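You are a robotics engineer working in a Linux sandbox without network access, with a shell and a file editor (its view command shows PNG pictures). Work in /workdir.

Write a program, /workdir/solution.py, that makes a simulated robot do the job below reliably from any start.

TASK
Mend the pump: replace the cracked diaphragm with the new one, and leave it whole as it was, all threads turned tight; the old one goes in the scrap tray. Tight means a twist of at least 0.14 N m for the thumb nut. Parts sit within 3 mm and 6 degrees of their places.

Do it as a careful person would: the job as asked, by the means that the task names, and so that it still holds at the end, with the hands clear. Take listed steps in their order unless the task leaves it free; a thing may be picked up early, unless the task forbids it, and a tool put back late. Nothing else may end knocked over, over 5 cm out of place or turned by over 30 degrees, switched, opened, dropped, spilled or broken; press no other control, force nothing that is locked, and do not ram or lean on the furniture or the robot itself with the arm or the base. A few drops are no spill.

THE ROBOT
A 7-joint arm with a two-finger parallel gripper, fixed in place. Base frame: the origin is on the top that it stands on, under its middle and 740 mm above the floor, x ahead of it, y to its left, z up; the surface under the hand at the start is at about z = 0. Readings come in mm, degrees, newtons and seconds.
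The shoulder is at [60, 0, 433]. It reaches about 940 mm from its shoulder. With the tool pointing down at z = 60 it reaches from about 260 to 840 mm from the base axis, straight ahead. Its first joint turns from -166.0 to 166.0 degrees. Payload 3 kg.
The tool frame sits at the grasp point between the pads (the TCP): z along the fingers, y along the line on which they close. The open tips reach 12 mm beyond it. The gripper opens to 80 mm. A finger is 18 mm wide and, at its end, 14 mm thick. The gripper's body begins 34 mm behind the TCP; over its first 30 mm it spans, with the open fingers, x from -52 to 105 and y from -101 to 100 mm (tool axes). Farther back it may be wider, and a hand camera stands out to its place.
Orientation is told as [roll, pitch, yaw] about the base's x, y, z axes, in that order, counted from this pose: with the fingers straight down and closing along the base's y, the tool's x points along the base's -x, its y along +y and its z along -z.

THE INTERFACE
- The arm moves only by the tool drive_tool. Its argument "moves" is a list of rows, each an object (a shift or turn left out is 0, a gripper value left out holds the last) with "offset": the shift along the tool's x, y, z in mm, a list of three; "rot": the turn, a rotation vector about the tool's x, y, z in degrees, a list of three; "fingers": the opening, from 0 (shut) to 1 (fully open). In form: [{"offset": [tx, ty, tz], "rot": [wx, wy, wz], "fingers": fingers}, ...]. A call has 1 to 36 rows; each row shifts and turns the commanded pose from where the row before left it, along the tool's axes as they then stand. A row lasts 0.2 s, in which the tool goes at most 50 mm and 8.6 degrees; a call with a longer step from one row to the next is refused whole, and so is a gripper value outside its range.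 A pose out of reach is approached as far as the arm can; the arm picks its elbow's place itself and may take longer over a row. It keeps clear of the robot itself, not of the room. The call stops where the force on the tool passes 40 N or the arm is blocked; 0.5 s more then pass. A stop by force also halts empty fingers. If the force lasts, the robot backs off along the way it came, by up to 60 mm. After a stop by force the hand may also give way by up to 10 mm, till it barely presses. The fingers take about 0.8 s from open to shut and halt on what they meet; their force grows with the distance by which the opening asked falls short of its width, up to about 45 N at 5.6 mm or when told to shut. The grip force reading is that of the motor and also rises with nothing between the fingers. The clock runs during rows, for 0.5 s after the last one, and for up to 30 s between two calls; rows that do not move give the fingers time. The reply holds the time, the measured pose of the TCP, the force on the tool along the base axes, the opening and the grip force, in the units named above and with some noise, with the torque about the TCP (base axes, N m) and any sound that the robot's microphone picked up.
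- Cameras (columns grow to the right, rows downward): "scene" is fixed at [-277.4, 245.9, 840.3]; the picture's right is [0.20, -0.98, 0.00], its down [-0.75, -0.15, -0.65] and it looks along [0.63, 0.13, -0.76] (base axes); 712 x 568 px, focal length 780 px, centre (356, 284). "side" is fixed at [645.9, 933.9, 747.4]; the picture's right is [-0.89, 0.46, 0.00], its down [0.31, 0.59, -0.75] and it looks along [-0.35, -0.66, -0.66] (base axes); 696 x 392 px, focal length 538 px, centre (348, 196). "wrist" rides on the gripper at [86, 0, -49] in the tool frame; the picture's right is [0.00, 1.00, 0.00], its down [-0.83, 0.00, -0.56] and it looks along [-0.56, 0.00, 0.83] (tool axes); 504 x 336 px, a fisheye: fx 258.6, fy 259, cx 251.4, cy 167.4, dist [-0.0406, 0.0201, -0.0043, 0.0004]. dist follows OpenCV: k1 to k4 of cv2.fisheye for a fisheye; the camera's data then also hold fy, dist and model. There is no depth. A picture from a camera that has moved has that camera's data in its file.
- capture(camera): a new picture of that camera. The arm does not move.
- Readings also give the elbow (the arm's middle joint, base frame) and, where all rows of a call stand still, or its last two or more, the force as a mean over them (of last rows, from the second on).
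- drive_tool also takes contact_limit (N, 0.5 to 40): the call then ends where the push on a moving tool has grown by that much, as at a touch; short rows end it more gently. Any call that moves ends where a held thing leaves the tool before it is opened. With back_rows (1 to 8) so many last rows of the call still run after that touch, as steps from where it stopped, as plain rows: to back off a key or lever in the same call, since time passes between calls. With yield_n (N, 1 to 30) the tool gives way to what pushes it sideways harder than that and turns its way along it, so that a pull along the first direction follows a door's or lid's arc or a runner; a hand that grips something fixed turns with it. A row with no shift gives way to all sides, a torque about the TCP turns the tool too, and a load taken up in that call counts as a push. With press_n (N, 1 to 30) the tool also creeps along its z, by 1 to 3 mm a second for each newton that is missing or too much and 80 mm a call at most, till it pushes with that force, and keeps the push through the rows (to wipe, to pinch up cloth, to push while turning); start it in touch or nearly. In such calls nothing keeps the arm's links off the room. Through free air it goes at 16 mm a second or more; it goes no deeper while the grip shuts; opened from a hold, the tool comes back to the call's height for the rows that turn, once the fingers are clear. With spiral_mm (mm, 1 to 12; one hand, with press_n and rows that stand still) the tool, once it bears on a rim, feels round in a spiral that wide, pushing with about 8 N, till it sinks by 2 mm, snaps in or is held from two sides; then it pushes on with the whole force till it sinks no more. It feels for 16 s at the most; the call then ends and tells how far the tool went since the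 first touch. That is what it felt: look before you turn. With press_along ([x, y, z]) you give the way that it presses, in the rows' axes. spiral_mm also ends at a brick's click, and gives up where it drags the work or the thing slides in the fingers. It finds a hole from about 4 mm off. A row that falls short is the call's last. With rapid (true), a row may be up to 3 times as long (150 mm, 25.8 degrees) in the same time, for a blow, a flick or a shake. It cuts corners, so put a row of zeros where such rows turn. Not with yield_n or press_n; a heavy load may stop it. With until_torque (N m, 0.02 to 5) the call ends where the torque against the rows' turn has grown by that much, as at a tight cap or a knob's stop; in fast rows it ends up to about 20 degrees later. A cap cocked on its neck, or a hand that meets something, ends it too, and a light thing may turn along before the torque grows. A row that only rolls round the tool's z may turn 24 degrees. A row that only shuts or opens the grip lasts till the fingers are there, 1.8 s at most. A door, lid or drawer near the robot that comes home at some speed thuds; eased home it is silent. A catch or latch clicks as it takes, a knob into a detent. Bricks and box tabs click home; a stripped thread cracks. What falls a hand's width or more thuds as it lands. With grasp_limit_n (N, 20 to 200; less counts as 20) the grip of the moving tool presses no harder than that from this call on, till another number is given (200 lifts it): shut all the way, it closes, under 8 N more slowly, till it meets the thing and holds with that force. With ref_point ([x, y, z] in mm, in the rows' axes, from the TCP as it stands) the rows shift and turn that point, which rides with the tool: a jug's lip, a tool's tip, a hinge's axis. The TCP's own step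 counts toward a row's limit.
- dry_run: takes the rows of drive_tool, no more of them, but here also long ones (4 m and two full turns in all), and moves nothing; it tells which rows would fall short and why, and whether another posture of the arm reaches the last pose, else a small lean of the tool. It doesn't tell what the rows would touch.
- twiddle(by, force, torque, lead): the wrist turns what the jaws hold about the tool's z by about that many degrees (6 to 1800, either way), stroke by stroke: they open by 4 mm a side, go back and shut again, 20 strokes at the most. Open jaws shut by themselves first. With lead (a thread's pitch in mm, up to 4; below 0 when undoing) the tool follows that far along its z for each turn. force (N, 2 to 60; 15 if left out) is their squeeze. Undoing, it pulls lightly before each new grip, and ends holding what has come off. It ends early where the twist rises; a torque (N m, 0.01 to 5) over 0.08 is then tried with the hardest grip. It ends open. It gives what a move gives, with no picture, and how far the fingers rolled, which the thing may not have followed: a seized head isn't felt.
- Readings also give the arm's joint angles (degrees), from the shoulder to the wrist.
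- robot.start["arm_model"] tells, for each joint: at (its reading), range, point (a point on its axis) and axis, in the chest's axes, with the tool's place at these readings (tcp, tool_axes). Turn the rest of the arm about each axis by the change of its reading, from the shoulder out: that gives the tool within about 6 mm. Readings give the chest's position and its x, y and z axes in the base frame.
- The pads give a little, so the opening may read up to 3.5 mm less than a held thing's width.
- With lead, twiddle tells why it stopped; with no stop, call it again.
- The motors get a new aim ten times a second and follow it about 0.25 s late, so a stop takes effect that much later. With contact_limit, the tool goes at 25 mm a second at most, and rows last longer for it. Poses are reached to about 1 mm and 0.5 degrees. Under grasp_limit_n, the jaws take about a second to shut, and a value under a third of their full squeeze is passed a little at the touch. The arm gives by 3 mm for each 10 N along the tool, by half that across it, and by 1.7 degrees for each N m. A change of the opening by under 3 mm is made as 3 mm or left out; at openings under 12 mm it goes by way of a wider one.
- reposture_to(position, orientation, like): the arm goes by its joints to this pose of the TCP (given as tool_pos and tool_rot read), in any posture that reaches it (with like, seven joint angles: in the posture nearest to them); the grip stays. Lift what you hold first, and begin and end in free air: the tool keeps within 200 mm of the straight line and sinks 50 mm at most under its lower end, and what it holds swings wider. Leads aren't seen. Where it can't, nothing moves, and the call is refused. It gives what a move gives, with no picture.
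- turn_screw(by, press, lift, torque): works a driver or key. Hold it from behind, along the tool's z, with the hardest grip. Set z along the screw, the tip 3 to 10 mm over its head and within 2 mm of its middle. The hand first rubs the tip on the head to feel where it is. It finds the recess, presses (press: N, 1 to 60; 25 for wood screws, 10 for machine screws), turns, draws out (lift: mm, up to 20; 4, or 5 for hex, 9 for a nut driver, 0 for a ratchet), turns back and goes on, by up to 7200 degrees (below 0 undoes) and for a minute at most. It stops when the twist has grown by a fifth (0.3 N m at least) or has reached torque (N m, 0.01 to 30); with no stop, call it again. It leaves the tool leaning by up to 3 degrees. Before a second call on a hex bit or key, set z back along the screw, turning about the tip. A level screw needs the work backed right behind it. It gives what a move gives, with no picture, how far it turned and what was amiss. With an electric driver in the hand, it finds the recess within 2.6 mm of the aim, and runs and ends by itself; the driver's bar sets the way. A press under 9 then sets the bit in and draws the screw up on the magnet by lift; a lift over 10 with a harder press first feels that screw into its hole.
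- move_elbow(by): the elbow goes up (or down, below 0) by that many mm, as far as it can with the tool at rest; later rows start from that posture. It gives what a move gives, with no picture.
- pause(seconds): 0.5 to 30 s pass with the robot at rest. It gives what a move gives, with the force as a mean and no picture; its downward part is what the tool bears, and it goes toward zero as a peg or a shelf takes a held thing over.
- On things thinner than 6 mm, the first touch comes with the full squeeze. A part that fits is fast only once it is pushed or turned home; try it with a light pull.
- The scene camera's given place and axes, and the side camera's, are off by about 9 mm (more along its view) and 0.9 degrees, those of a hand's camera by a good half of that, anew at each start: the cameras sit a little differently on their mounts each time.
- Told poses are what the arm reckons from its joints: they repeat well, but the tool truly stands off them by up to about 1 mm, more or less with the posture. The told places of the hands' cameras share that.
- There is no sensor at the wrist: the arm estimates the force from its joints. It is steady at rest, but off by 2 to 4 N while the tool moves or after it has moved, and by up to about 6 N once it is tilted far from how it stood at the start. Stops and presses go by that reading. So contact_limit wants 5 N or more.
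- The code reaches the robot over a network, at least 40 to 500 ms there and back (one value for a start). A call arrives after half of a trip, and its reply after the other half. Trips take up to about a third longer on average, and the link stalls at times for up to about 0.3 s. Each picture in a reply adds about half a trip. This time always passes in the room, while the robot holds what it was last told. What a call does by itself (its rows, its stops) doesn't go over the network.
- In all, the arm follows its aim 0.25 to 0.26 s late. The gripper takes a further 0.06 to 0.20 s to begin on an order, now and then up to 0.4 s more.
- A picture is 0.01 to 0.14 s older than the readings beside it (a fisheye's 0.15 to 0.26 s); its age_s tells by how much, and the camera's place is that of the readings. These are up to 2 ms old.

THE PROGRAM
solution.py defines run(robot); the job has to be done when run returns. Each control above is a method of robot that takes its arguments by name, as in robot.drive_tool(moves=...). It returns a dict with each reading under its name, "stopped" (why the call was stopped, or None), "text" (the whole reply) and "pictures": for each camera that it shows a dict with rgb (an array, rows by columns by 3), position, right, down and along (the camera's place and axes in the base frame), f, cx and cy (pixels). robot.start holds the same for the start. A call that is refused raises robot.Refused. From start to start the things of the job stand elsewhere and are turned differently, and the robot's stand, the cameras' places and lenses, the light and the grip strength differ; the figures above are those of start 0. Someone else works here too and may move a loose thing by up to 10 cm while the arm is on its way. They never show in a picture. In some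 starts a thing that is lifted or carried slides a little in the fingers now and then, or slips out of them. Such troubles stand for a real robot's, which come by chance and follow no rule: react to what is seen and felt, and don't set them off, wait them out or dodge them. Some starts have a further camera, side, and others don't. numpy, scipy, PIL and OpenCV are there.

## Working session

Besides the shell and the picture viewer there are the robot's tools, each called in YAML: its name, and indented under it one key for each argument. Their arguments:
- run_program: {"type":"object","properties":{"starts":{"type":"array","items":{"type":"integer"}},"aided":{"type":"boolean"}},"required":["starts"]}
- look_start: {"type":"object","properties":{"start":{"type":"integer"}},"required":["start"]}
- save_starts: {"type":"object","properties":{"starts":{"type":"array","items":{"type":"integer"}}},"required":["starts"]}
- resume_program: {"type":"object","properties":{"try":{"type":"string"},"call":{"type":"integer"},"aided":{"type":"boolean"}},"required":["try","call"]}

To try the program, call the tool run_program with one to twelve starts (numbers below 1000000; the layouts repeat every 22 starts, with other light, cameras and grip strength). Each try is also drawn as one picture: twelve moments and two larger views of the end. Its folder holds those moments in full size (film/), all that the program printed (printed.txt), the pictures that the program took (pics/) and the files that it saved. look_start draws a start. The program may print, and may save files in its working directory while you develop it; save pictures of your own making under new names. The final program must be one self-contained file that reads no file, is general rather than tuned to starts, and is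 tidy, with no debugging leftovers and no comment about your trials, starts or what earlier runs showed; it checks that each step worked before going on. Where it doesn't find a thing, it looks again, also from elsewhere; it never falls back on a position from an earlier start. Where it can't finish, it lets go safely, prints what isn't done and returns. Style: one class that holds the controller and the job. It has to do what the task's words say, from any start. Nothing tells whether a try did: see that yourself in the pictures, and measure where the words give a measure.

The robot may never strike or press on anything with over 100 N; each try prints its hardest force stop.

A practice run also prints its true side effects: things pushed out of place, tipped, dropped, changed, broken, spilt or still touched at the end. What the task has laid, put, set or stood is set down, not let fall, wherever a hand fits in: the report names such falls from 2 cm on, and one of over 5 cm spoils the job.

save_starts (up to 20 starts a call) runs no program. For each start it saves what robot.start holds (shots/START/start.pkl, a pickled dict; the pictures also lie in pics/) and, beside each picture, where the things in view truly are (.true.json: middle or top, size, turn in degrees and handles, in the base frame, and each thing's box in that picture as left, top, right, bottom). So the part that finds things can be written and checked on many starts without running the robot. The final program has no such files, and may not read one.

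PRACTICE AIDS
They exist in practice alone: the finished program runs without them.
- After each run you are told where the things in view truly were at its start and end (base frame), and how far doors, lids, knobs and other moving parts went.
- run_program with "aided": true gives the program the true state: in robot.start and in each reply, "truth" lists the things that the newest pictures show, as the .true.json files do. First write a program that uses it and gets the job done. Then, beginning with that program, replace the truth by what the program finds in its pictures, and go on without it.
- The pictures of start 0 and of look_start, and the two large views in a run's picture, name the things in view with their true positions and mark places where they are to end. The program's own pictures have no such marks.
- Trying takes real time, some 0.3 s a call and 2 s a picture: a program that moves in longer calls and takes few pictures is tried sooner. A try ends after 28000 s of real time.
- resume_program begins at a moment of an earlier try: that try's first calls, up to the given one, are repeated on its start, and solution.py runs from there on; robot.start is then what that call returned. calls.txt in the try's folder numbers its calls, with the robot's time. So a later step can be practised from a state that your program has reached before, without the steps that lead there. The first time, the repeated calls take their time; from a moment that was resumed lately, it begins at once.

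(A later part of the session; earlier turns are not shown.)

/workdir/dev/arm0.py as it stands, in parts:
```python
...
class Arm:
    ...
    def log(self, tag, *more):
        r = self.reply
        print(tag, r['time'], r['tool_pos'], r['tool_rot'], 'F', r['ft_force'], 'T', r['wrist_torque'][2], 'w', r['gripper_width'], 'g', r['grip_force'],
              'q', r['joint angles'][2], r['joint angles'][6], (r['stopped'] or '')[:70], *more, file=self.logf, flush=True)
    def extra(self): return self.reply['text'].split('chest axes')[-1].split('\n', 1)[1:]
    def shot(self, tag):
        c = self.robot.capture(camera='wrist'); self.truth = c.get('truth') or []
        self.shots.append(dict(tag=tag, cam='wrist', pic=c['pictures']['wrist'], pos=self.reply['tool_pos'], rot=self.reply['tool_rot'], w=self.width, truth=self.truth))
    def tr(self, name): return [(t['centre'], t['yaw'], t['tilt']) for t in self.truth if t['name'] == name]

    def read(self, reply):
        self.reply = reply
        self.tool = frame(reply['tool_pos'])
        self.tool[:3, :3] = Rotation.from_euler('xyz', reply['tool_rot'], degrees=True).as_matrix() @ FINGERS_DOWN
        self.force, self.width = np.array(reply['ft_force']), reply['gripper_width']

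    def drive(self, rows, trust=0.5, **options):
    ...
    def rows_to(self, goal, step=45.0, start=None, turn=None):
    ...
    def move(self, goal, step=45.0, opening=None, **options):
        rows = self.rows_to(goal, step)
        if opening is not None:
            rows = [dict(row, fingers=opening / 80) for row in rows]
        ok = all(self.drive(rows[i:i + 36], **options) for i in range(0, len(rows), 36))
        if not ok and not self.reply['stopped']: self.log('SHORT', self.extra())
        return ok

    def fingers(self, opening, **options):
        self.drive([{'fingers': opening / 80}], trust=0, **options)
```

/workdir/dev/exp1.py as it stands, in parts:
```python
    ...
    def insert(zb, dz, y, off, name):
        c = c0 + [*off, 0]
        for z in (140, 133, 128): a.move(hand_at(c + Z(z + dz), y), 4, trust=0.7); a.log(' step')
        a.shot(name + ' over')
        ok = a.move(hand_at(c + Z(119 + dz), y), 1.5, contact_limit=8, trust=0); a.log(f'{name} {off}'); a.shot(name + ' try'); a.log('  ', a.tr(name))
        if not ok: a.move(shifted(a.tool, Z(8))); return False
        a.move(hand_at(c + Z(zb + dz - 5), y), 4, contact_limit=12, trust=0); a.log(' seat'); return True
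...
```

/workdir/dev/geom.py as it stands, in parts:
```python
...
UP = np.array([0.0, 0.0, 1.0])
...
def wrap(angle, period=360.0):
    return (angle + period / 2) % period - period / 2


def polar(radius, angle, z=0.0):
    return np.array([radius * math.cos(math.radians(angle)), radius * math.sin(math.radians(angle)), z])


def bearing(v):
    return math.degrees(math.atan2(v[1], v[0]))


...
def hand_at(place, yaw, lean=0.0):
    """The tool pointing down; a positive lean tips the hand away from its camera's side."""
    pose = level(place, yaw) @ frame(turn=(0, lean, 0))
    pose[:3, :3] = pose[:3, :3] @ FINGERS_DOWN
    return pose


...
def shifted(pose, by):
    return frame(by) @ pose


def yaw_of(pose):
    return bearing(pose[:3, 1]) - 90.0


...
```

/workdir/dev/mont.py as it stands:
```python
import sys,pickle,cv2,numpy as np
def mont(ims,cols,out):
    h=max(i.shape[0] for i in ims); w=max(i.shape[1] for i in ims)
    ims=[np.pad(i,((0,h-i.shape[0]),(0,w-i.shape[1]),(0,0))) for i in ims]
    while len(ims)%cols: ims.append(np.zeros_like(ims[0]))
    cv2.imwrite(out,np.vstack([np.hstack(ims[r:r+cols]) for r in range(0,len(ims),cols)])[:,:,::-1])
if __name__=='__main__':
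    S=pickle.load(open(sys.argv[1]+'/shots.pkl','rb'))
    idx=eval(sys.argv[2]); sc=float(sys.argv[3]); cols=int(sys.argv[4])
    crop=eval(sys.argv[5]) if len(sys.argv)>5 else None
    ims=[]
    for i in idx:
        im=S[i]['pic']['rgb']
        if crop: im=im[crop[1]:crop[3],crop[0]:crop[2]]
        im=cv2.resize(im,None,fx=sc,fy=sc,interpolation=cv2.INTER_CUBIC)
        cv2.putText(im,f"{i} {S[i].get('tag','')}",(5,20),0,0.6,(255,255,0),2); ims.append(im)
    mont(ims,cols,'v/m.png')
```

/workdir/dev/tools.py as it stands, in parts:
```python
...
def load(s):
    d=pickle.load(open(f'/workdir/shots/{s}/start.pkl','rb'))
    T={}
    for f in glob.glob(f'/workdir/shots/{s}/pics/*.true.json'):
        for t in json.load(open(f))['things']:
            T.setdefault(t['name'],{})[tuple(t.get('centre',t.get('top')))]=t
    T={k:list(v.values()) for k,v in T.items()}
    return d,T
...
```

```bash
cd /workdir && sed 's/the force on the tool/F/; s/ q [-0-9.]* / q7 /' runs/011_start5/log.txt | grep -v '^  back' | cut -c1-230 | grep -v twiddle; grep twiddle runs/011_start5/log.txt | cut -c1-1100 | head -3;  grep twiddle runs/011_start5/log.txt | cut -c1-140 
```

```text
at nut 0 8.6 [500.4, 54.3, 144.4] [0.1, 0.2, -103.6] F [-1.4, -0.2, -1.6] T 0.07 w 33.7 g 0.0 q7 98.7 
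pull 64.7 [500.1, 55.0, 148.8] [0.3, 0.3, -151.5] F [-0.1, -0.8, -1.4] T 0.15 w 24.1 g 38.9 q7 -162.5 
held 66.0 [500.1, 55.2, 174.0] [-0.1, -0.2, -151.5] F [0.1, -0.9, -2.5] T -0.05 w 24.1 g 39.1 q7 -167.7  [([500.0, 55.0, 163.0], 23.0, 0), ([465.0, -5.0, 131.0], 0.0, 0), ([535.0, -5.0, 131.0], 0.0, 0)]
touch 71.7 [500.4, 55.0, 146.2] [0.0, -0.2, -151.9] F [-0.4, -0.9, -1.3] T 0.22 w 24.1 g 38.8 q7 -162.5 stopped in row 8: F changed by as much as was aske [([500.0, 55.0, 135.0], 22.0, 0), ([465.0, -5.0, 131.0], 0.0, 0), ([535.0, 
stroke 0 75.9 [500.3, 55.2, 145.3] [-0.1, -0.2, -104.1] F [-3.7, 2.6, 1.4] T -0.01 w 24.1 g 39.1 q7 99.6  [] None
stroke 1 86.2 [499.9, 54.5, 144.1] [0.2, 0.0, -104.4] F [0.9, -2.8, 1.5] T 0.0 w 23.8 g 38.9 q7 97.0  ['stops so far: 1, the hardest at 40 N'] None
stroke 2 98.2 [478.8, 67.8, 143.5] [-0.6, -1.3, -146.7] F [-22.1, 21.2, 12.0] T 0.22 w 0.0 g 30.7 q7 119.2  ['stops so far: 3, the hardest at 68 N'] None
stroke 3 104.9 [473.6, 56.8, 143.4] [0.0, -1.5, -163.9] F [-0.6, -0.7, 0.3] T 0.05 w 0.0 g 27.7 q7 118.8  ['stops so far: 5, the hardest at 68 N'] None
stroke 4 111.0 [500.6, 56.0, 144.9] [0.2, -0.2, -163.7] F [-0.7, -5.4, -1.0] T 0.08 w 23.8 g 39.2 q7 118.7  ['stops so far: 6, the hardest at 68 N'] None
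tool_pos: [499.7, 54.9, 144.2]
tool_rot: [-0.2, -0.2, 44.2]
ft_force: [-1.3, 0.1, 0.1]
mean force: [-1.14, 0.2, -0.08]
wrist_torque: [-0.06, 0.09, 0.0]
gripper_width: 37.7
grip_force: 0.0
joint angles: [74.7, 40.7, -57.6, 140.6, 69.4, 35.9, -84.4]
elbow: [189.9, 213.0, 643.9]
chest posit ['stops so far: 6, the hardest at 68 N\nfingers rolled: 226.0\nstrokes: 4\nstopped: the twist at the wrist rose to the torque asked for'] ([500.0, 55.0, 135.0], 149.0, 0)
at nut 1 161.9 [465.5, -5.3, 144.6] [-0.1, 0.0, -111.7] F [-0.1, 0.4, -1.6] T 0.11 w 34.0 g 0.1 q7 57.5 
pull 219.1 [465.0, -5.3, 148.9] [0.1, -0.1, -159.5] F [-0.3, -0.9, -1.4] T -0.01 w 24.1 g 39.4 q7 -194.3 
held 220.3 [465.1, -5.3, 173.8] [0.1, -0.1, -159.5] F [-0.6, 0.4, -1.5] T 0.08 w 24.1 g 39.0 q7 -196.3  [([500.0, 55.0, 135.0], 149.0, 0), ([466.0, -5.0, 164.0], 20.0, 0), ([535.0, -5.0, 131.0], 0.0, 0)]
touch 226.0 [466.3, -5.2, 146.9] [0.0, 0.1, -159.8] F [-0.3, -1.4, -2.0] T 0.07 w 24.1 g 38.9 q7 -193.9 stopped in row 7: F changed by as much as was aske [([500.0, 55.0, 135.0], 149.0, 0), ([466.0, -5.0, 137.0], 21.0, 6), ([535.0
stroke 0 230.1 [465.3, -5.9, 144.3] [0.0, 0.2, -112.0] F [-2.6, -1.4, -1.6] T 0.02 w 24.1 g 38.8 q7 68.9  ['stops so far: 6, the hardest at 68 N'] None
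stroke 1 239.0 [465.6, -5.0, 143.8] [0.0, 0.3, -111.9] F [0.1, 0.7, 1.1] T -0.02 w 23.5 g 39.2 q7 68.6  ['stops so far: 6, the hardest at 68 N'] None
stroke 2 246.9 [467.8, -5.4, 143.3] [0.2, -0.5, -8.4] F [0.8, -0.6, -0.6] T 0.21 w 23.5 g 38.5 q7 -23.9 stopped in row 12: F passed its limit at 40 N (the ['stops so far: 7, the hardest at 68 N\nstopped in row 12: the force on the
tool_pos: [465.6, -5.2, 144.5]
tool_rot: [0.2, 0.2, -14.9]
ft_force: [-0.3, -0.3, 0.5]
mean force: [-0.8, -0.76, 0.16]
wrist_torque: [0.15, 0.08, -0.05]
gripper_width: 37.7
grip_force: 0.1
joint angles: [2.1, 16.1, -2.0, 153.3, 4.1, 10.8, 11.0]
elbow: [227.0, 3.0, 713.7]
chest position:  ['stops so far: 7, the hardest at 68 N\nfingers rolled: 262.0\nstrokes: 7\nstopped: the twist at the wrist rose to the torque asked for'] ([465.0, -5.0, 133.0], -60.0, 0)
at nut 2 311.2 [534.7, -5.6, 144.9] [-0.1, 0.2, -111.5] F [-1.0, -0.6, -0.8] T 0.02 w 34.0 g 0.1 q7 96.3 
pull 366.0 [535.1, -5.3, 149.5] [0.1, 0.2, -159.4] F [-0.2, -0.9, -1.6] T 0.14 w 24.1 g 39.0 q7 -166.0 
held 367.3 [534.7, -5.9, 173.6] [0.1, 0.2, -159.4] F [-0.9, -0.5, -1.1] T 0.1 w 24.1 g 39.4 q7 -169.5  [([500.0, 55.0, 135.0], 149.0, 0), ([465.0, -5.0, 133.0], -60.0, 0), ([535.0, -6.0, 164.0], 20.0, 0)]
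touch 373.1 [534.7, -5.0, 147.1] [0.3, -0.3, -159.9] F [-1.0, -4.1, 0.5] T 0.0 w 24.1 g 39.1 q7 -165.2 stopped in row 8: F changed by as much as was aske [([500.0, 55.0, 135.0], 149.0, 0), ([465.0, -5.0, 133.0], -60.0, 0), ([535.0
stroke 0 377.1 [534.7, -5.2, 146.4] [-0.1, 0.0, -111.8] F [-1.8, -3.8, 2.7] T 0.04 w 24.1 g 38.6 q7 97.4  ['stops so far: 7, the hardest at 68 N'] None
stroke 1 385.9 [534.6, -5.3, 143.5] [-0.5, 0.2, -74.5] F [0.5, -1.7, -1.0] T 0.38 w 23.8 g 39.0 q7 65.5 stopped in row 14: F passed its limit at 40 N (the ['stops so far: 8, the hardest at 68 N\nstopped in row 14: the force on the
tool_pos: [534.6, -5.4, 144.3]
tool_rot: [-0.2, -0.3, -136.1]
ft_force: [-0.3, -0.7, -2.0]
mean force: [-0.39, -0.61, -2.15]
wrist_torque: [0.17, 0.05, 0.15]
gripper_width: 37.7
grip_force: 0.0
joint angles: [31.9, 25.9, -27.3, 138.9, 33.4, 21.4, 111.4]
elbow: [253.0, 75.8, 685.0]
chest  ['stops so far: 8, the hardest at 68 N\nfingers rolled: 720.0\nstrokes: 5'] ([535.0, -5.0, 132.0], 149.0, 0)
tool_pos: [535.2, -4.9, 144.9]
tool_rot: [-0.6, 0.2, -136.2]
ft_force: [-0.2, -1.1, 0.1]
mean force: [-0.16, -1.11, 0.03]
wrist_torque: [0.04, 0.11, 0.03]
gripper_width: 37.7
grip_force: 0.0
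joint angles: [31.7, 25.8, -27.2, 138.7, 34.4, 21.7, 110.6]
elbow: [253.0, 75.1, 686.1]
chest pos ['stops so far: 8, the hardest at 68 N\nfingers rolled: 720.0\nstrokes: 5'] ([535.0, -5.0, 131.0], 149.0, 0)
tool_pos: [535.1, -5.2, 144.5]
tool_rot: [0.5, 0.0, 26.6]
ft_force: [1.0, -0.2, -1.2]
mean force: [1.0, -0.29, -1.19]
wrist_torque: [0.02, 0.04, 0.03]
gripper_width: 37.7
grip_force: 0.0
joint angles: [-4.7, 22.3, 3.5, 140.6, -2.8, 17.5, -25.4]
elbow: [256.1, -11.0, 694.1]
chest position ['stops so far: 8, the hardest at 68 N\nfingers rolled: 114.0\nstrokes: 4\nstopped: the twist at the wrist rose to the torque asked for'] ([535.0, -5.0, 131.0], 17.0, 0)
twiddle 154.5 [499.7, 54.9, 144.2] [-0.2, -0.2, 44.2] F [-1.3, 0.1, 0.1] T 0.0 w 37.7 g 0.0 q -57.6 -84.4 the twist at the wrist rose to the torque asked for ['stopped', 'text', 'time', 'tool_pos', 'tool_rot', 'ft_force', 'mean force', 'wrist_torque', 'gripper_width', 'grip_force', 'joint angles', 'elbow', 'chest position', 'chest axes', 'stops so far', 'fingers rolled', 'strokes', 'truth', 'pictures'] time: 154.5
twiddle 305.2 [465.6, -5.2, 144.5] [0.2, 0.2, -14.9] F [-0.3, -0.3, 0.5] T -0.05 w 37.7 g 0.1 q -2.0 11.0 the twist at the wrist rose to the torque asked for ['stopped', 'text', 'time', 'tool_pos', 'tool_rot', 'ft_force', 'mean force', 'wrist_torque', 'gripper_width', 'grip_force', 'joint angles', 'elbow', 'chest position', 'chest axes', 'stops so far', 'fingers rolled', 'strokes', 'truth', 'pictures'] time: 305.2
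twiddle 437.5 [534.6, -5.4, 144.3] [-0.2, -0.3, -136.1] F [-0.3, -0.7, -2.0] T 0.15 w 37.7 g 0.0 q -27.3 111.4  ['stopped', 'text', 'time', 'tool_pos', 'tool_rot', 'ft_force', 'mean force', 'wrist_torque', 'gripper_width', 'grip_force', 'joint angles', 'elbow', 'chest position', 'chest axes', 'stops so far', 'fingers rolled', 'strokes', 'truth', 'pictures'] time: 437.5
twiddle 154.5 [499.7, 54.9, 144.2] [-0.2, -0.2, 44.2] F [-1.3, 0.1, 0.1] T 0.0 w 37.7 g 0.0 q -57.6 -84.4 the twist at the wrist rose to the
twiddle 305.2 [465.6, -5.2, 144.5] [0.2, 0.2, -14.9] F [-0.3, -0.3, 0.5] T -0.05 w 37.7 g 0.1 q -2.0 11.0 the twist at the wrist rose to the
twiddle 437.5 [534.6, -5.4, 144.3] [-0.2, -0.3, -136.1] F [-0.3, -0.7, -2.0] T 0.15 w 37.7 g 0.0 q -27.3 111.4  ['stopped', 'text', 'time', 
twiddle 488.8 [535.2, -4.9, 144.9] [-0.6, 0.2, -136.2] F [-0.2, -1.1, 0.1] T 0.03 w 37.7 g 0.0 q -27.2 110.6  ['stopped', 'text', 'time', 't
twiddle 522.2 [535.1, -5.2, 144.5] [0.5, 0.0, 26.6] F [1.0, -0.2, -1.2] T 0.03 w 37.7 g 0.0 q 3.5 -25.4 the twist at the wrist rose to the t
```

```bash
cd /workdir && sed 's/the force on the tool/F/; s/ q [-0-9.]* / q7 /; s/^  back \([0-9.]*\) .* (\[/      -> ([/' runs/011_start2/log.txt | cut -c1-200
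```

```text
at nut 0 8.7 [498.8, 279.3, 144.8] [0.1, 0.1, -78.5] F [-0.2, -0.3, -1.1] T -0.01 w 33.5 g 0.2 q7 106.5 
pull 65.3 [498.8, 279.5, 148.8] [0.1, -0.2, -126.4] F [0.2, -0.1, -1.3] T -0.18 w 23.8 g 40.3 q7 -163.2 
held 66.5 [498.8, 279.3, 173.9] [0.1, -0.2, -126.4] F [-0.9, -2.0, -0.9] T -0.14 w 23.8 g 40.1 q7 -165.4  [([499.0, 279.0, 164.0], -110.0, 0), ([481.0, 346.0, 131.0], -135.0, 0), ([432.0, 297.0, 131.0
touch 72.0 [498.5, 278.9, 145.8] [-0.1, 0.2, -126.3] F [-0.3, -1.4, 0.4] T 0.01 w 23.8 g 39.9 q7 -163.0 stopped in row 9: F changed by as much as was aske [([499.0, 279.0, 135.0], -110.0, 0), ([481.0,
stroke 0 75.9 [498.7, 279.1, 145.2] [0.0, 0.0, -78.8] F [-2.4, -0.2, 3.0] T -0.22 w 23.8 g 40.0 q7 105.3  [] None
      -> ([499.0, 279.0, 135.0], -63.0, 0)
stroke 1 84.3 [498.8, 279.5, 144.0] [-0.1, -0.1, -79.2] F [-6.1, -0.6, 0.9] T -0.26 w 24.1 g 40.2 q7 106.8  [] None
      -> ([499.0, 279.0, 134.0], -14.0, 0)
stroke 2 93.9 [498.6, 279.5, 143.8] [0.1, 0.1, -79.4] F [-2.7, 1.0, 4.4] T -0.16 w 23.8 g 40.3 q7 106.8  [] None
      -> ([499.0, 279.0, 133.0], 28.0, 0)
stroke 3 102.4 [498.4, 276.7, 144.3] [0.2, 0.1, 84.6] F [-0.6, -2.8, 2.7] T -0.19 w 23.8 g 40.3 q7 -31.3 stopped in row 9: the torque grew by the amount asked; the commanded p ['stopped in row 9: the 
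      -> ([499.0, 279.0, 133.0], -108.0, 0)
at nut 1 112.4 [481.3, 346.0, 144.9] [0.4, 0.2, -71.5] F [-0.6, -0.3, -0.9] T -0.1 w 32.8 g 0.1 q7 -202.2 
pull 195.5 [480.5, 346.5, 144.7] [-0.2, 0.2, -65.3] F [-4.0, 0.2, -7.3] T -0.15 w 23.8 g 39.7 q7 -208.6 
pull 211.3 [480.3, 346.2, 144.9] [0.0, 0.2, -65.0] F [-3.0, 2.4, -6.0] T -0.02 w 23.8 g 39.8 q7 -208.8 
pull 227.1 [480.6, 346.1, 144.4] [0.0, 0.1, -65.1] F [0.2, -0.1, -8.3] T -0.12 w 23.8 g 40.2 q7 -208.7 
pull 242.7 [480.5, 346.2, 144.7] [0.0, 0.0, -64.9] F [-0.7, 1.0, -8.3] T -0.16 w 23.8 g 39.5 q7 -208.8 
held 257.0 [480.8, 346.5, 169.7] [-0.2, 0.0, -71.2] F [0.2, -1.4, -0.1] T -0.09 w 32.8 g 0.1 q7 -202.9  [([499.0, 279.0, 133.0], -108.0, 0), ([481.0, 346.0, 131.0], -135.0, 0), ([432.0, 297.0, 131.0],
touch 264.4 [481.1, 346.4, 141.0] [0.5, 0.1, -119.6] F [-0.5, -1.2, 1.6] T -0.15 w 32.8 g 0.1 q7 -153.8 stopped in row 14: F changed by as much as was ask [([499.0, 279.0, 133.0], -108.0, 0), ([481.0,
stroke 0 267.6 [488.4, 346.5, 144.5] [-0.2, 0.3, -174.9] F [-0.8, -1.7, 1.0] T -0.17 w 32.8 g 0.2 q7 -130.6 stopped in row 5: F passed its limit at 40 N (the  ['stops so far: 1, the hardest at 40 N\ns
      -> ([481.0, 346.0, 131.0], -135.0, 0)
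at nut 2 276.7 [431.9, 297.2, 144.4] [-0.1, 0.1, -72.1] F [-1.5, -1.6, -0.3] T -0.17 w 32.8 g 0.1 q7 -198.6 
pull 357.4 [431.5, 297.4, 144.6] [0.0, 0.3, -61.7] F [-1.6, -1.3, -10.7] T -0.12 w 23.9 g 16.5 q7 -208.9 
pull 374.1 [431.0, 298.1, 145.3] [0.3, -0.2, -61.2] F [0.5, -0.6, -10.4] T -0.22 w 23.9 g 16.8 q7 -208.9 
pull 389.4 [430.9, 298.4, 144.9] [0.2, -0.2, -61.7] F [-0.8, 0.4, -9.3] T 0.04 w 23.9 g 19.3 q7 -208.4 
pull 406.2 [431.6, 296.8, 144.9] [-0.1, 0.1, -61.8] F [0.6, 1.0, -9.6] T -0.06 w 23.9 g 19.6 q7 -208.8 
held 419.7 [431.7, 297.2, 169.7] [0.1, -0.2, -72.2] F [-0.3, -0.2, 0.2] T -0.16 w 32.9 g 0.1 q7 -198.7  [([499.0, 279.0, 133.0], -108.0, 0), ([481.0, 346.0, 131.0], -135.0, 0), ([432.0, 297.0, 131.0],
touch 426.5 [432.3, 297.8, 144.3] [0.1, 0.2, -120.1] F [-0.5, -0.7, -0.1] T -0.03 w 32.9 g 0.0 q7 -150.4 stopped in row 12: F changed by as much as was ask [([499.0, 279.0, 133.0], -108.0, 0), ([481.0
stroke 0 431.9 [422.9, 314.1, 144.7] [-0.2, 1.5, -68.5] F [-0.9, -0.6, 0.2] T 0.01 w 32.9 g 0.1 q7 116.7 stopped in row 16: F passed its limit at 47 N (the ['stops so far: 2, the hardest at 47 N\nstop
      -> ([432.0, 297.0, 131.0], -135.0, 0)
```

```bash
cd /workdir && grep -E '^(  back|stroke|touch)' runs/011_start5/log.txt | sed 's/the force on the tool/F/' | cut -c1-420 | sed 's/stops so far: [0-9], the hardest at [0-9]* N//' | head -12 | cut -c1-260;  echo; grep -E '^(  back|stroke|touch)' runs/011_start5/log.txt | tail -11 | cut -c1-620 | sed 's/stops so far: [0-9], the hardest at [0-9]* N//'; grep 'stroke 3' runs/011_start2/log.txt; python3 dev/mont.py runs/011_start5 "[1,2,7,9,10,13,15,16]" 1.5 4 "(130,110,380,336)"
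```

```text
touch 71.7 [500.4, 55.0, 146.2] [0.0, -0.2, -151.9] F [-0.4, -0.9, -1.3] T 0.22 w 24.1 g 38.8 q 45.2 -162.5 stopped in row 8: F changed by as much as was aske [([500.0, 55.0, 135.0], 22.0, 0), ([465.0, -5.0, 131.0], 0.0, 0), ([535.0, -5.0, 131.0], 0.0, 0)]
stroke 0 75.9 [500.3, 55.2, 145.3] [-0.1, -0.2, -104.1] F [-3.7, 2.6, 1.4] T -0.01 w 24.1 g 39.1 q -12.7 99.6  [] None
  back 81.7 [499.7, 55.5, 144.3] [-0.2, 0.0, -152.0] F [-0.4, -1.6, -1.6] T 0.05 w 33.0 g 0.1 q 42.9 -163.7  ([500.0, 55.0, 135.0], 69.0, 0)
stroke 1 86.2 [499.9, 54.5, 144.1] [0.2, 0.0, -104.4] F [0.9, -2.8, 1.5] T 0.0 w 23.8 g 38.9 q -14.5 97.0  [''] None
  back 93.6 [485.1, 59.7, 143.0] [1.0, -1.2, 164.0] F [-1.7, -1.5, 0.6] T -0.16 w 32.6 g 0.2 q 34.2 -125.4 stopped in row 24: F passed its limit at 49 N (the ([500.0, 55.0, 134.0], -98.0, 0)
stroke 2 98.2 [478.8, 67.8, 143.5] [-0.6, -1.3, -146.7] F [-22.1, 21.2, 12.0] T 0.22 w 0.0 g 30.7 q -43.4 119.2  [''] None
  back 102.5 [473.3, 57.1, 144.4] [-0.3, -1.5, -147.0] F [-4.9, 1.1, -0.1] T -0.02 w 32.6 g 0.0 q -46.1 116.9 stopped in row 2: F passed its limit at 47 N (the  ([500.0, 55.0, 135.0], -2.0, 0)
stroke 3 104.9 [473.6, 56.8, 143.4] [0.0, -1.5, -163.9] F [-0.6, -0.7, 0.3] T 0.05 w 0.0 g 27.7 q -74.0 118.8  [''] None
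  back 109.2 [500.0, 56.5, 144.4] [-0.1, -0.2, -152.0] F [-1.0, 0.6, -2.0] T 0.01 w 33.0 g 0.1 q -73.8 106.9  ([500.0, 55.0, 135.0], 49.0, 0)
stroke 4 111.0 [500.6, 56.0, 144.9] [0.2, -0.2, -163.7] F [-0.7, -5.4, -1.0] T 0.08 w 23.8 g 39.2 q -73.7 118.7  [''] None
  back 122.5 [500.0, 56.9, 144.2] [0.0, 0.1, -152.2] F [-0.3, -0.1, -1.3] T 0.01 w 32.6 g 0.0 q -73.7 106.9  ([500.0, 55.0, 135.0], 37.0, 0)
touch 226.0 [466.3, -5.2, 146.9] [0.0, 0.1, -159.8] F [-0.3, -1.4, -2.0] T 0.07 w 24.1 g 38.9 q 6.9 -193.9 stopped in row 7: F changed by as much as was aske [([500.0, 55.0, 135.0], 149.0, 0), ([466.0, -5.0, 137.0], 21.0, 6), ([535.0, -5.0, 131.0], 0.0, 0)]

stroke 0 230.1 [465.3, -5.9, 144.3] [0.0, 0.2, -112.0] F [-2.6, -1.4, -1.6] T 0.02 w 24.1 g 38.8 q -46.4 68.9  [''] None
  back 234.7 [465.8, -5.4, 144.8] [-0.1, 0.0, -159.7] F [-0.2, -0.4, -0.5] T -0.01 w 33.0 g 0.1 q 8.3 -192.3  ([465.0, -5.0, 135.0], 68.0, 0)
stroke 1 239.0 [465.6, -5.0, 143.8] [0.0, 0.3, -111.9] F [0.1, 0.7, 1.1] T -0.02 w 23.5 g 39.2 q -46.3 68.6  [''] None
  back 243.5 [465.6, -4.7, 143.4] [0.1, 0.2, -160.0] F [-1.4, -1.1, -2.1] T 0.04 w 33.7 g 0.0 q 7.6 -191.9  ([465.0, -5.0, 134.0], 115.0, 0)
stroke 2 246.9 [467.8, -5.4, 143.3] [0.2, -0.5, -8.4] F [0.8, -0.6, -0.6] T 0.21 w 23.5 g 38.5 q -29.8 -23.9 stopped in row 12: the force on the tool passed its limit at 40 N (the ['\nstopped in row 12: the force on the tool passed its limit at 40 N (the readings are from after the stop); the commanded pose is now the measured one'] None
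  back 253.7 [465.3, -5.2, 142.7] [-0.2, 0.0, -160.0] F [-0.2, -0.5, -2.3] T 0.06 w 33.7 g 0.1 q 67.4 -147.5  ([465.0, -5.0, 134.0], -83.0, 0)
touch 373.1 [534.7, -5.0, 147.1] [0.3, -0.3, -159.9] F [-1.0, -4.1, 0.5] T 0.0 w 24.1 g 39.1 q 42.3 -165.2 stopped in row 8: the force on the tool changed by as much as was aske [([500.0, 55.0, 135.0], 149.0, 0), ([465.0, -5.0, 133.0], -60.0, 0), ([535.0, -5.0, 135.0], 18.0, 0)]
stroke 0 377.1 [534.7, -5.2, 146.4] [-0.1, 0.0, -111.8] F [-1.8, -3.8, 2.7] T 0.04 w 24.1 g 38.6 q -15.3 97.4  [''] None
  back 381.9 [535.2, -4.5, 144.6] [-0.3, 0.1, -159.7] F [0.5, -1.7, -2.1] T 0.03 w 33.3 g 0.0 q 40.6 -166.7  ([535.0, -5.0, 135.0], 67.0, 0)
stroke 1 385.9 [534.6, -5.3, 143.5] [-0.5, 0.2, -74.5] F [0.5, -1.7, -1.0] T 0.38 w 23.8 g 39.0 q -8.9 65.5 stopped in row 14: the force on the tool passed its limit at 40 N (the ['\nstopped in row 14: the force on the tool passed its limit at 40 N (the readings are from after the stop); the commanded pose is now the measured one'] None
  back 391.2 [534.7, -6.0, 144.7] [0.3, 0.0, -160.1] F [0.6, -1.2, -0.5] T -0.01 w 33.7 g 0.0 q 39.8 -165.9  ([535.0, -5.0, 134.0], 152.0, 0)
stroke 3 102.4 [498.4, 276.7, 144.3] [0.2, 0.1, 84.6] F [-0.6, -2.8, 2.7] T -0.19 w 23.8 g 40.3 q 25.2 -31.3 stopped in row 9: the torque grew by the amount asked; the commanded p ['stopped in row 9: the torque grew by the amount asked; the commanded pose is now the measured one'] None
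```

View /workdir/v/m.png

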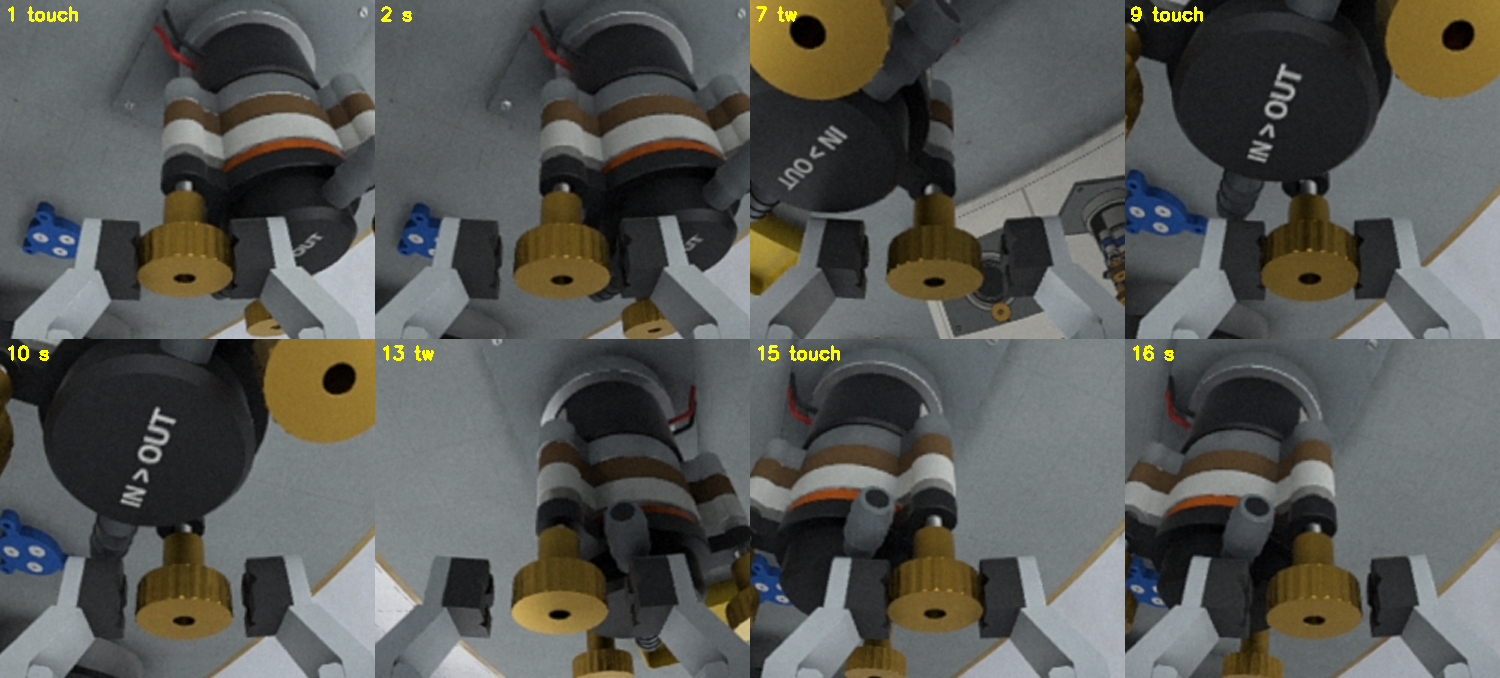

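```bash
cd /workdir
python3 - <<'E'
import sys; sys.path.insert(0,'dev')
from tools import *
print({t['centre'][2] for s in range(40) for t in load(s)[1].get('thumb nut',[])})
E
cat > dev/exp2.py <<'E'
def run(robot):
    a = Arm(robot); T = robot.start['truth']; Z = lambda z: UP * z
    nuts = [np.array([*t['centre'][:2], 0.]) for t in T if t['name'] == 'thumb nut']; c0 = np.mean(nuts, 0)
    psi = [t['yaw'] for t in T if t['name'] == 'pump head'][0]
    mode = 'A' if abs(c0[0] - 500) + abs(c0[1] - 15) < 3 else 'B' if psi < -100 else 'C'
    az = lambda p: bearing(np.array(p) - [60, 0, 0]); H = 147
    def near(goal, step=5, **kw): return a.drive(a.rows_to(goal, step, turn=wrap(yaw_of(goal) - yaw_of(a.aim))), **kw)
    def roll(by, lead=0):
        n = math.ceil(abs(by) / 24); return [{'rot': [0, 0, by / n], 'offset': [0, 0, lead * by / n / 360]}] * n
    def back(st, way):
        a.drive([{'fingers': 33 / 80}] + roll(-264 * way)); near(hand_at(st + Z(H), az(st) + 45 + 132 * way))
    def nut(st): a.shot('s'); return sorted(a.tr('thumb nut'), key=lambda t: math.dist(t[0][:2], st[:2]))[0]
    try:
        a.move(hand_at(c0 + Z(260), az(c0)))
        for k in range(3):
            st = c0 + polar(40, psi + 90 + 120 * k); mid = az(st) + 45
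            a.move(hand_at(st + Z(175), mid), opening=34); a.drive(roll(132)); near(hand_at(st + Z(155), mid - 132), 12); near(hand_at(st + Z(H), mid - 132)); a.log('at nut %d' % k)
            if mode != 'A' and k == 0:
                a.drive([{'fingers': 0}], trust=0)
                for i in range(12): a.drive(roll(-3), trust=0); a.log('  undo', nut(st) if i % 3 == 2 else '')
                a.drive([{'fingers': 33 / 80}] + roll(36))
            for i in range(12):
                a.drive([{'fingers': 0}] + roll(-264, 0.8), trust=0)
                if i >= 7:
                    a.drive([{'offset': [0, 0, -1.5]}] * 2 + [{}, {}], trust=0); a.log('pull')
                    if a.force[2] > -5: break
                    a.drive([{'offset': [0, 0, 1.5]}] * 2, trust=0)
                back(st, -1)
            near(shifted(a.aim, Z(20)), 10)
            off = np.array([(0, 0, 0), (1.2, 0, 0), (0, 1.8, 0)][k]) * (mode == 'A')
            for z in (160, 153): near(hand_at(st + off + Z(z), mid + 132), 4, trust=0.7)
            near(hand_at(st + off + Z(140), mid + 132), 1.0, contact_limit=6, trust=0); a.log('touch', nut(st))
            for i in range(7):
                a.drive([{'fingers': 0}] + roll(264, 0.8), trust=0); a.log('stroke %d' % i)
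                back(st, 1)
            a.log('  7', nut(st))
            if mode == 'A':
                a.drive(roll(132))
                for i in range(3):
                    a.read(robot.twiddle(by=720, force=15, torque=(0.2, 0.3, 0.45)[k], lead=0.8)); a.aim = a.tool
                    a.log('twiddle', a.reply['fingers rolled'], a.reply['strokes'], nut(st))
                    if a.reply['stopped']: break
            elif k == 0:
                for j in range(3):
                    a.drive([{'fingers': 0}], trust=0); n = 0
                    for i in range(22):
                        a.drive(roll(12, 0.8), trust=0); a.log('  step', nut(st), a.reply.get('sound'))
                        n += abs(a.reply['wrist_torque'][2]) > 0.45
                        if n > 3: break
                    if n > 3: a.fingers(33); break
                    back(st, 1)
            elif mode == 'B':
                for j in range(3):
                    a.drive([{'fingers': 0}] + roll(264, 0.8), trust=0, grasp_limit_n=20 if k == 1 else 200); a.log('  hard', nut(st), a.extra(), [x for x in a.reply if 'sou' in x or 'hear' in x])
                    back(st, 1)
                a.drive([{}], grasp_limit_n=200)
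            else:
                for j in range(4):
                    a.drive([{'fingers': 0}], trust=0)
                    ok = a.drive([dict(r, rot=[0, 0, 8 if k == 1 else 24]) for r in roll(264, 0.3)] * (3 if k == 1 else 1), trust=0, until_torque=0.25); a.log('  until', nut(st))
                    if not ok: a.fingers(33); break
                    back(st, 1)
            near(shifted(a.tool, Z(35)), 20)
    finally: pickle.dump(a.shots, open('shots.pkl', 'wb'))
E
cat dev/geom.py dev/arm0.py dev/exp2.py > solution.py
```

```text
{131.0}
```

run_program:
  starts: [5,2,4]
  aided: true

```text
start 5: the program ran to its end; ended at 527 s after 190 calls; force stops 0; side effects: none; picture: runs/012_start5/film.png
truly, at the start (base frame, mm): new diaphragm middle [264.0, 51.0, 6.0], turned 179.0 degrees; valve plate middle [500.0, 25.0, 100.0], turned 0.0 degrees; seal ring middle [500.0, 15.0, 107.0], turned 0.0 degrees; pump head middle [500.0, 25.0, 121.0], turned 0.0 degrees; thumb nut middle [500.0, 55.0, 131.0], turned 0.0 degrees; thumb nut middle [465.0, -5.0, 131.0], turned 0.0 degrees; thumb nut middle [535.0, -5.0, 131.0], turned 0.0 degrees; cracked diaphragm middle [500.0, 25.0, 86.0], turned 0.0 degrees; scrap top [800.0, 65.0, 4.0], turned 3.0 degrees; leaflet middle [458.0, 295.0, 133.0], turned -9.0 degrees
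truly, at the end (base frame, mm): new diaphragm middle [264.0, 51.0, 6.0], turned 179.0 degrees; valve plate middle [500.0, 24.0, 100.0], turned 0.0 degrees; seal ring middle [500.0, 15.0, 107.0], turned 0.0 degrees; pump head middle [500.0, 24.0, 121.0], turned 0.0 degrees; thumb nut middle [500.0, 55.0, 131.0], turned -145.0 degrees; thumb nut middle [465.0, -5.0, 131.0], turned -151.0 degrees; thumb nut middle [535.0, -5.0, 131.0], turned -160.0 degrees; cracked diaphragm middle [500.0, 24.0, 86.0], turned 0.0 degrees; scrap top [800.0, 65.0, 4.0], turned 3.0 degrees; leaflet middle [458.0, 295.0, 133.0], turned -9.0 degrees; scrap tray middle [800.0, 65.0, 14.0], turned 3.0 degrees

start 2: the program ran to its end; ended at 529 s after 366 calls; force stops 0; side effects: none; picture: runs/012_start2/film.png
truly, at the start (base frame, mm): new diaphragm middle [699.0, 495.0, 6.0], turned 20.0 degrees; valve plate middle [477.0, 301.0, 100.0], turned -135.0 degrees; seal ring middle [470.0, 307.0, 107.0], turned -135.0 degrees; pump head middle [477.0, 301.0, 121.0], turned -135.0 degrees; thumb nut middle [499.0, 279.0, 131.0], turned -135.0 degrees; thumb nut middle [481.0, 346.0, 131.0], turned -135.0 degrees; thumb nut middle [432.0, 297.0, 131.0], turned -135.0 degrees; cracked diaphragm middle [477.0, 301.0, 86.0], turned -135.0 degrees; scrap top [293.0, 60.0, 4.0], turned -132.0 degrees; leaflet middle [625.0, 107.0, 133.0], turned -133.0 degrees; scrap tray middle [293.0, 60.0, 14.0], turned -132.0 degrees
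truly, at the end (base frame, mm): new diaphragm middle [699.0, 495.0, 6.0], turned 20.0 degrees; valve plate middle [477.0, 301.0, 100.0], turned -135.0 degrees; seal ring middle [470.0, 307.0, 107.0], turned -135.0 degrees; pump head middle [477.0, 301.0, 121.0], turned -135.0 degrees; thumb nut middle [499.0, 279.0, 131.0], turned 13.0 degrees; thumb nut middle [481.0, 346.0, 131.0], turned 78.0 degrees; thumb nut middle [432.0, 297.0, 131.0], turned 82.0 degrees; cracked diaphragm middle [477.0, 301.0, 86.0], turned -135.0 degrees; scrap top [293.0, 60.0, 4.0], turned -132.0 degrees; leaflet middle [625.0, 107.0, 133.0], turned -133.0 degrees; scrap tray middle [293.0, 60.0, 14.0], turned -132.0 degrees

start 4: the program ran to its end; ended at 600 s after 358 calls; force stops 0; side effects: none; picture: runs/012_start4/film.png
truly, at the start (base frame, mm): new diaphragm middle [271.0, 24.0, 6.0], turned 52.0 degrees; valve plate middle [301.0, 265.0, 100.0], turned 45.0 degrees; pump head middle [301.0, 265.0, 121.0], turned 45.0 degrees; thumb nut middle [279.0, 286.0, 131.0], turned 45.0 degrees; thumb nut middle [297.0, 220.0, 131.0], turned 45.0 degrees; thumb nut middle [346.0, 269.0, 131.0], turned 45.0 degrees; cracked diaphragm middle [301.0, 265.0, 86.0], turned 45.0 degrees; scrap top [484.0, 506.0, 4.0], turned 48.0 degrees; leaflet middle [175.0, 505.0, 133.0], turned 55.0 degrees
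truly, at the end (base frame, mm): new diaphragm middle [271.0, 24.0, 6.0], turned 52.0 degrees; valve plate middle [301.0, 265.0, 100.0], turned 45.0 degrees; seal ring middle [308.0, 258.0, 107.0], turned 45.0 degrees; pump head middle [301.0, 265.0, 121.0], turned 45.0 degrees; thumb nut middle [279.0, 286.0, 131.0], turned -70.0 degrees; thumb nut middle [297.0, 220.0, 131.0], turned -92.0 degrees; thumb nut middle [346.0, 269.0, 131.0], turned -92.0 degrees; cracked diaphragm middle [301.0, 265.0, 86.0], turned 45.0 degrees; scrap top [484.0, 506.0, 4.0], turned 48.0 degrees; leaflet middle [175.0, 505.0, 133.0], turned 55.0 degrees; scrap tray middle [484.0, 506.0, 14.0], turned 48.0 degrees
```

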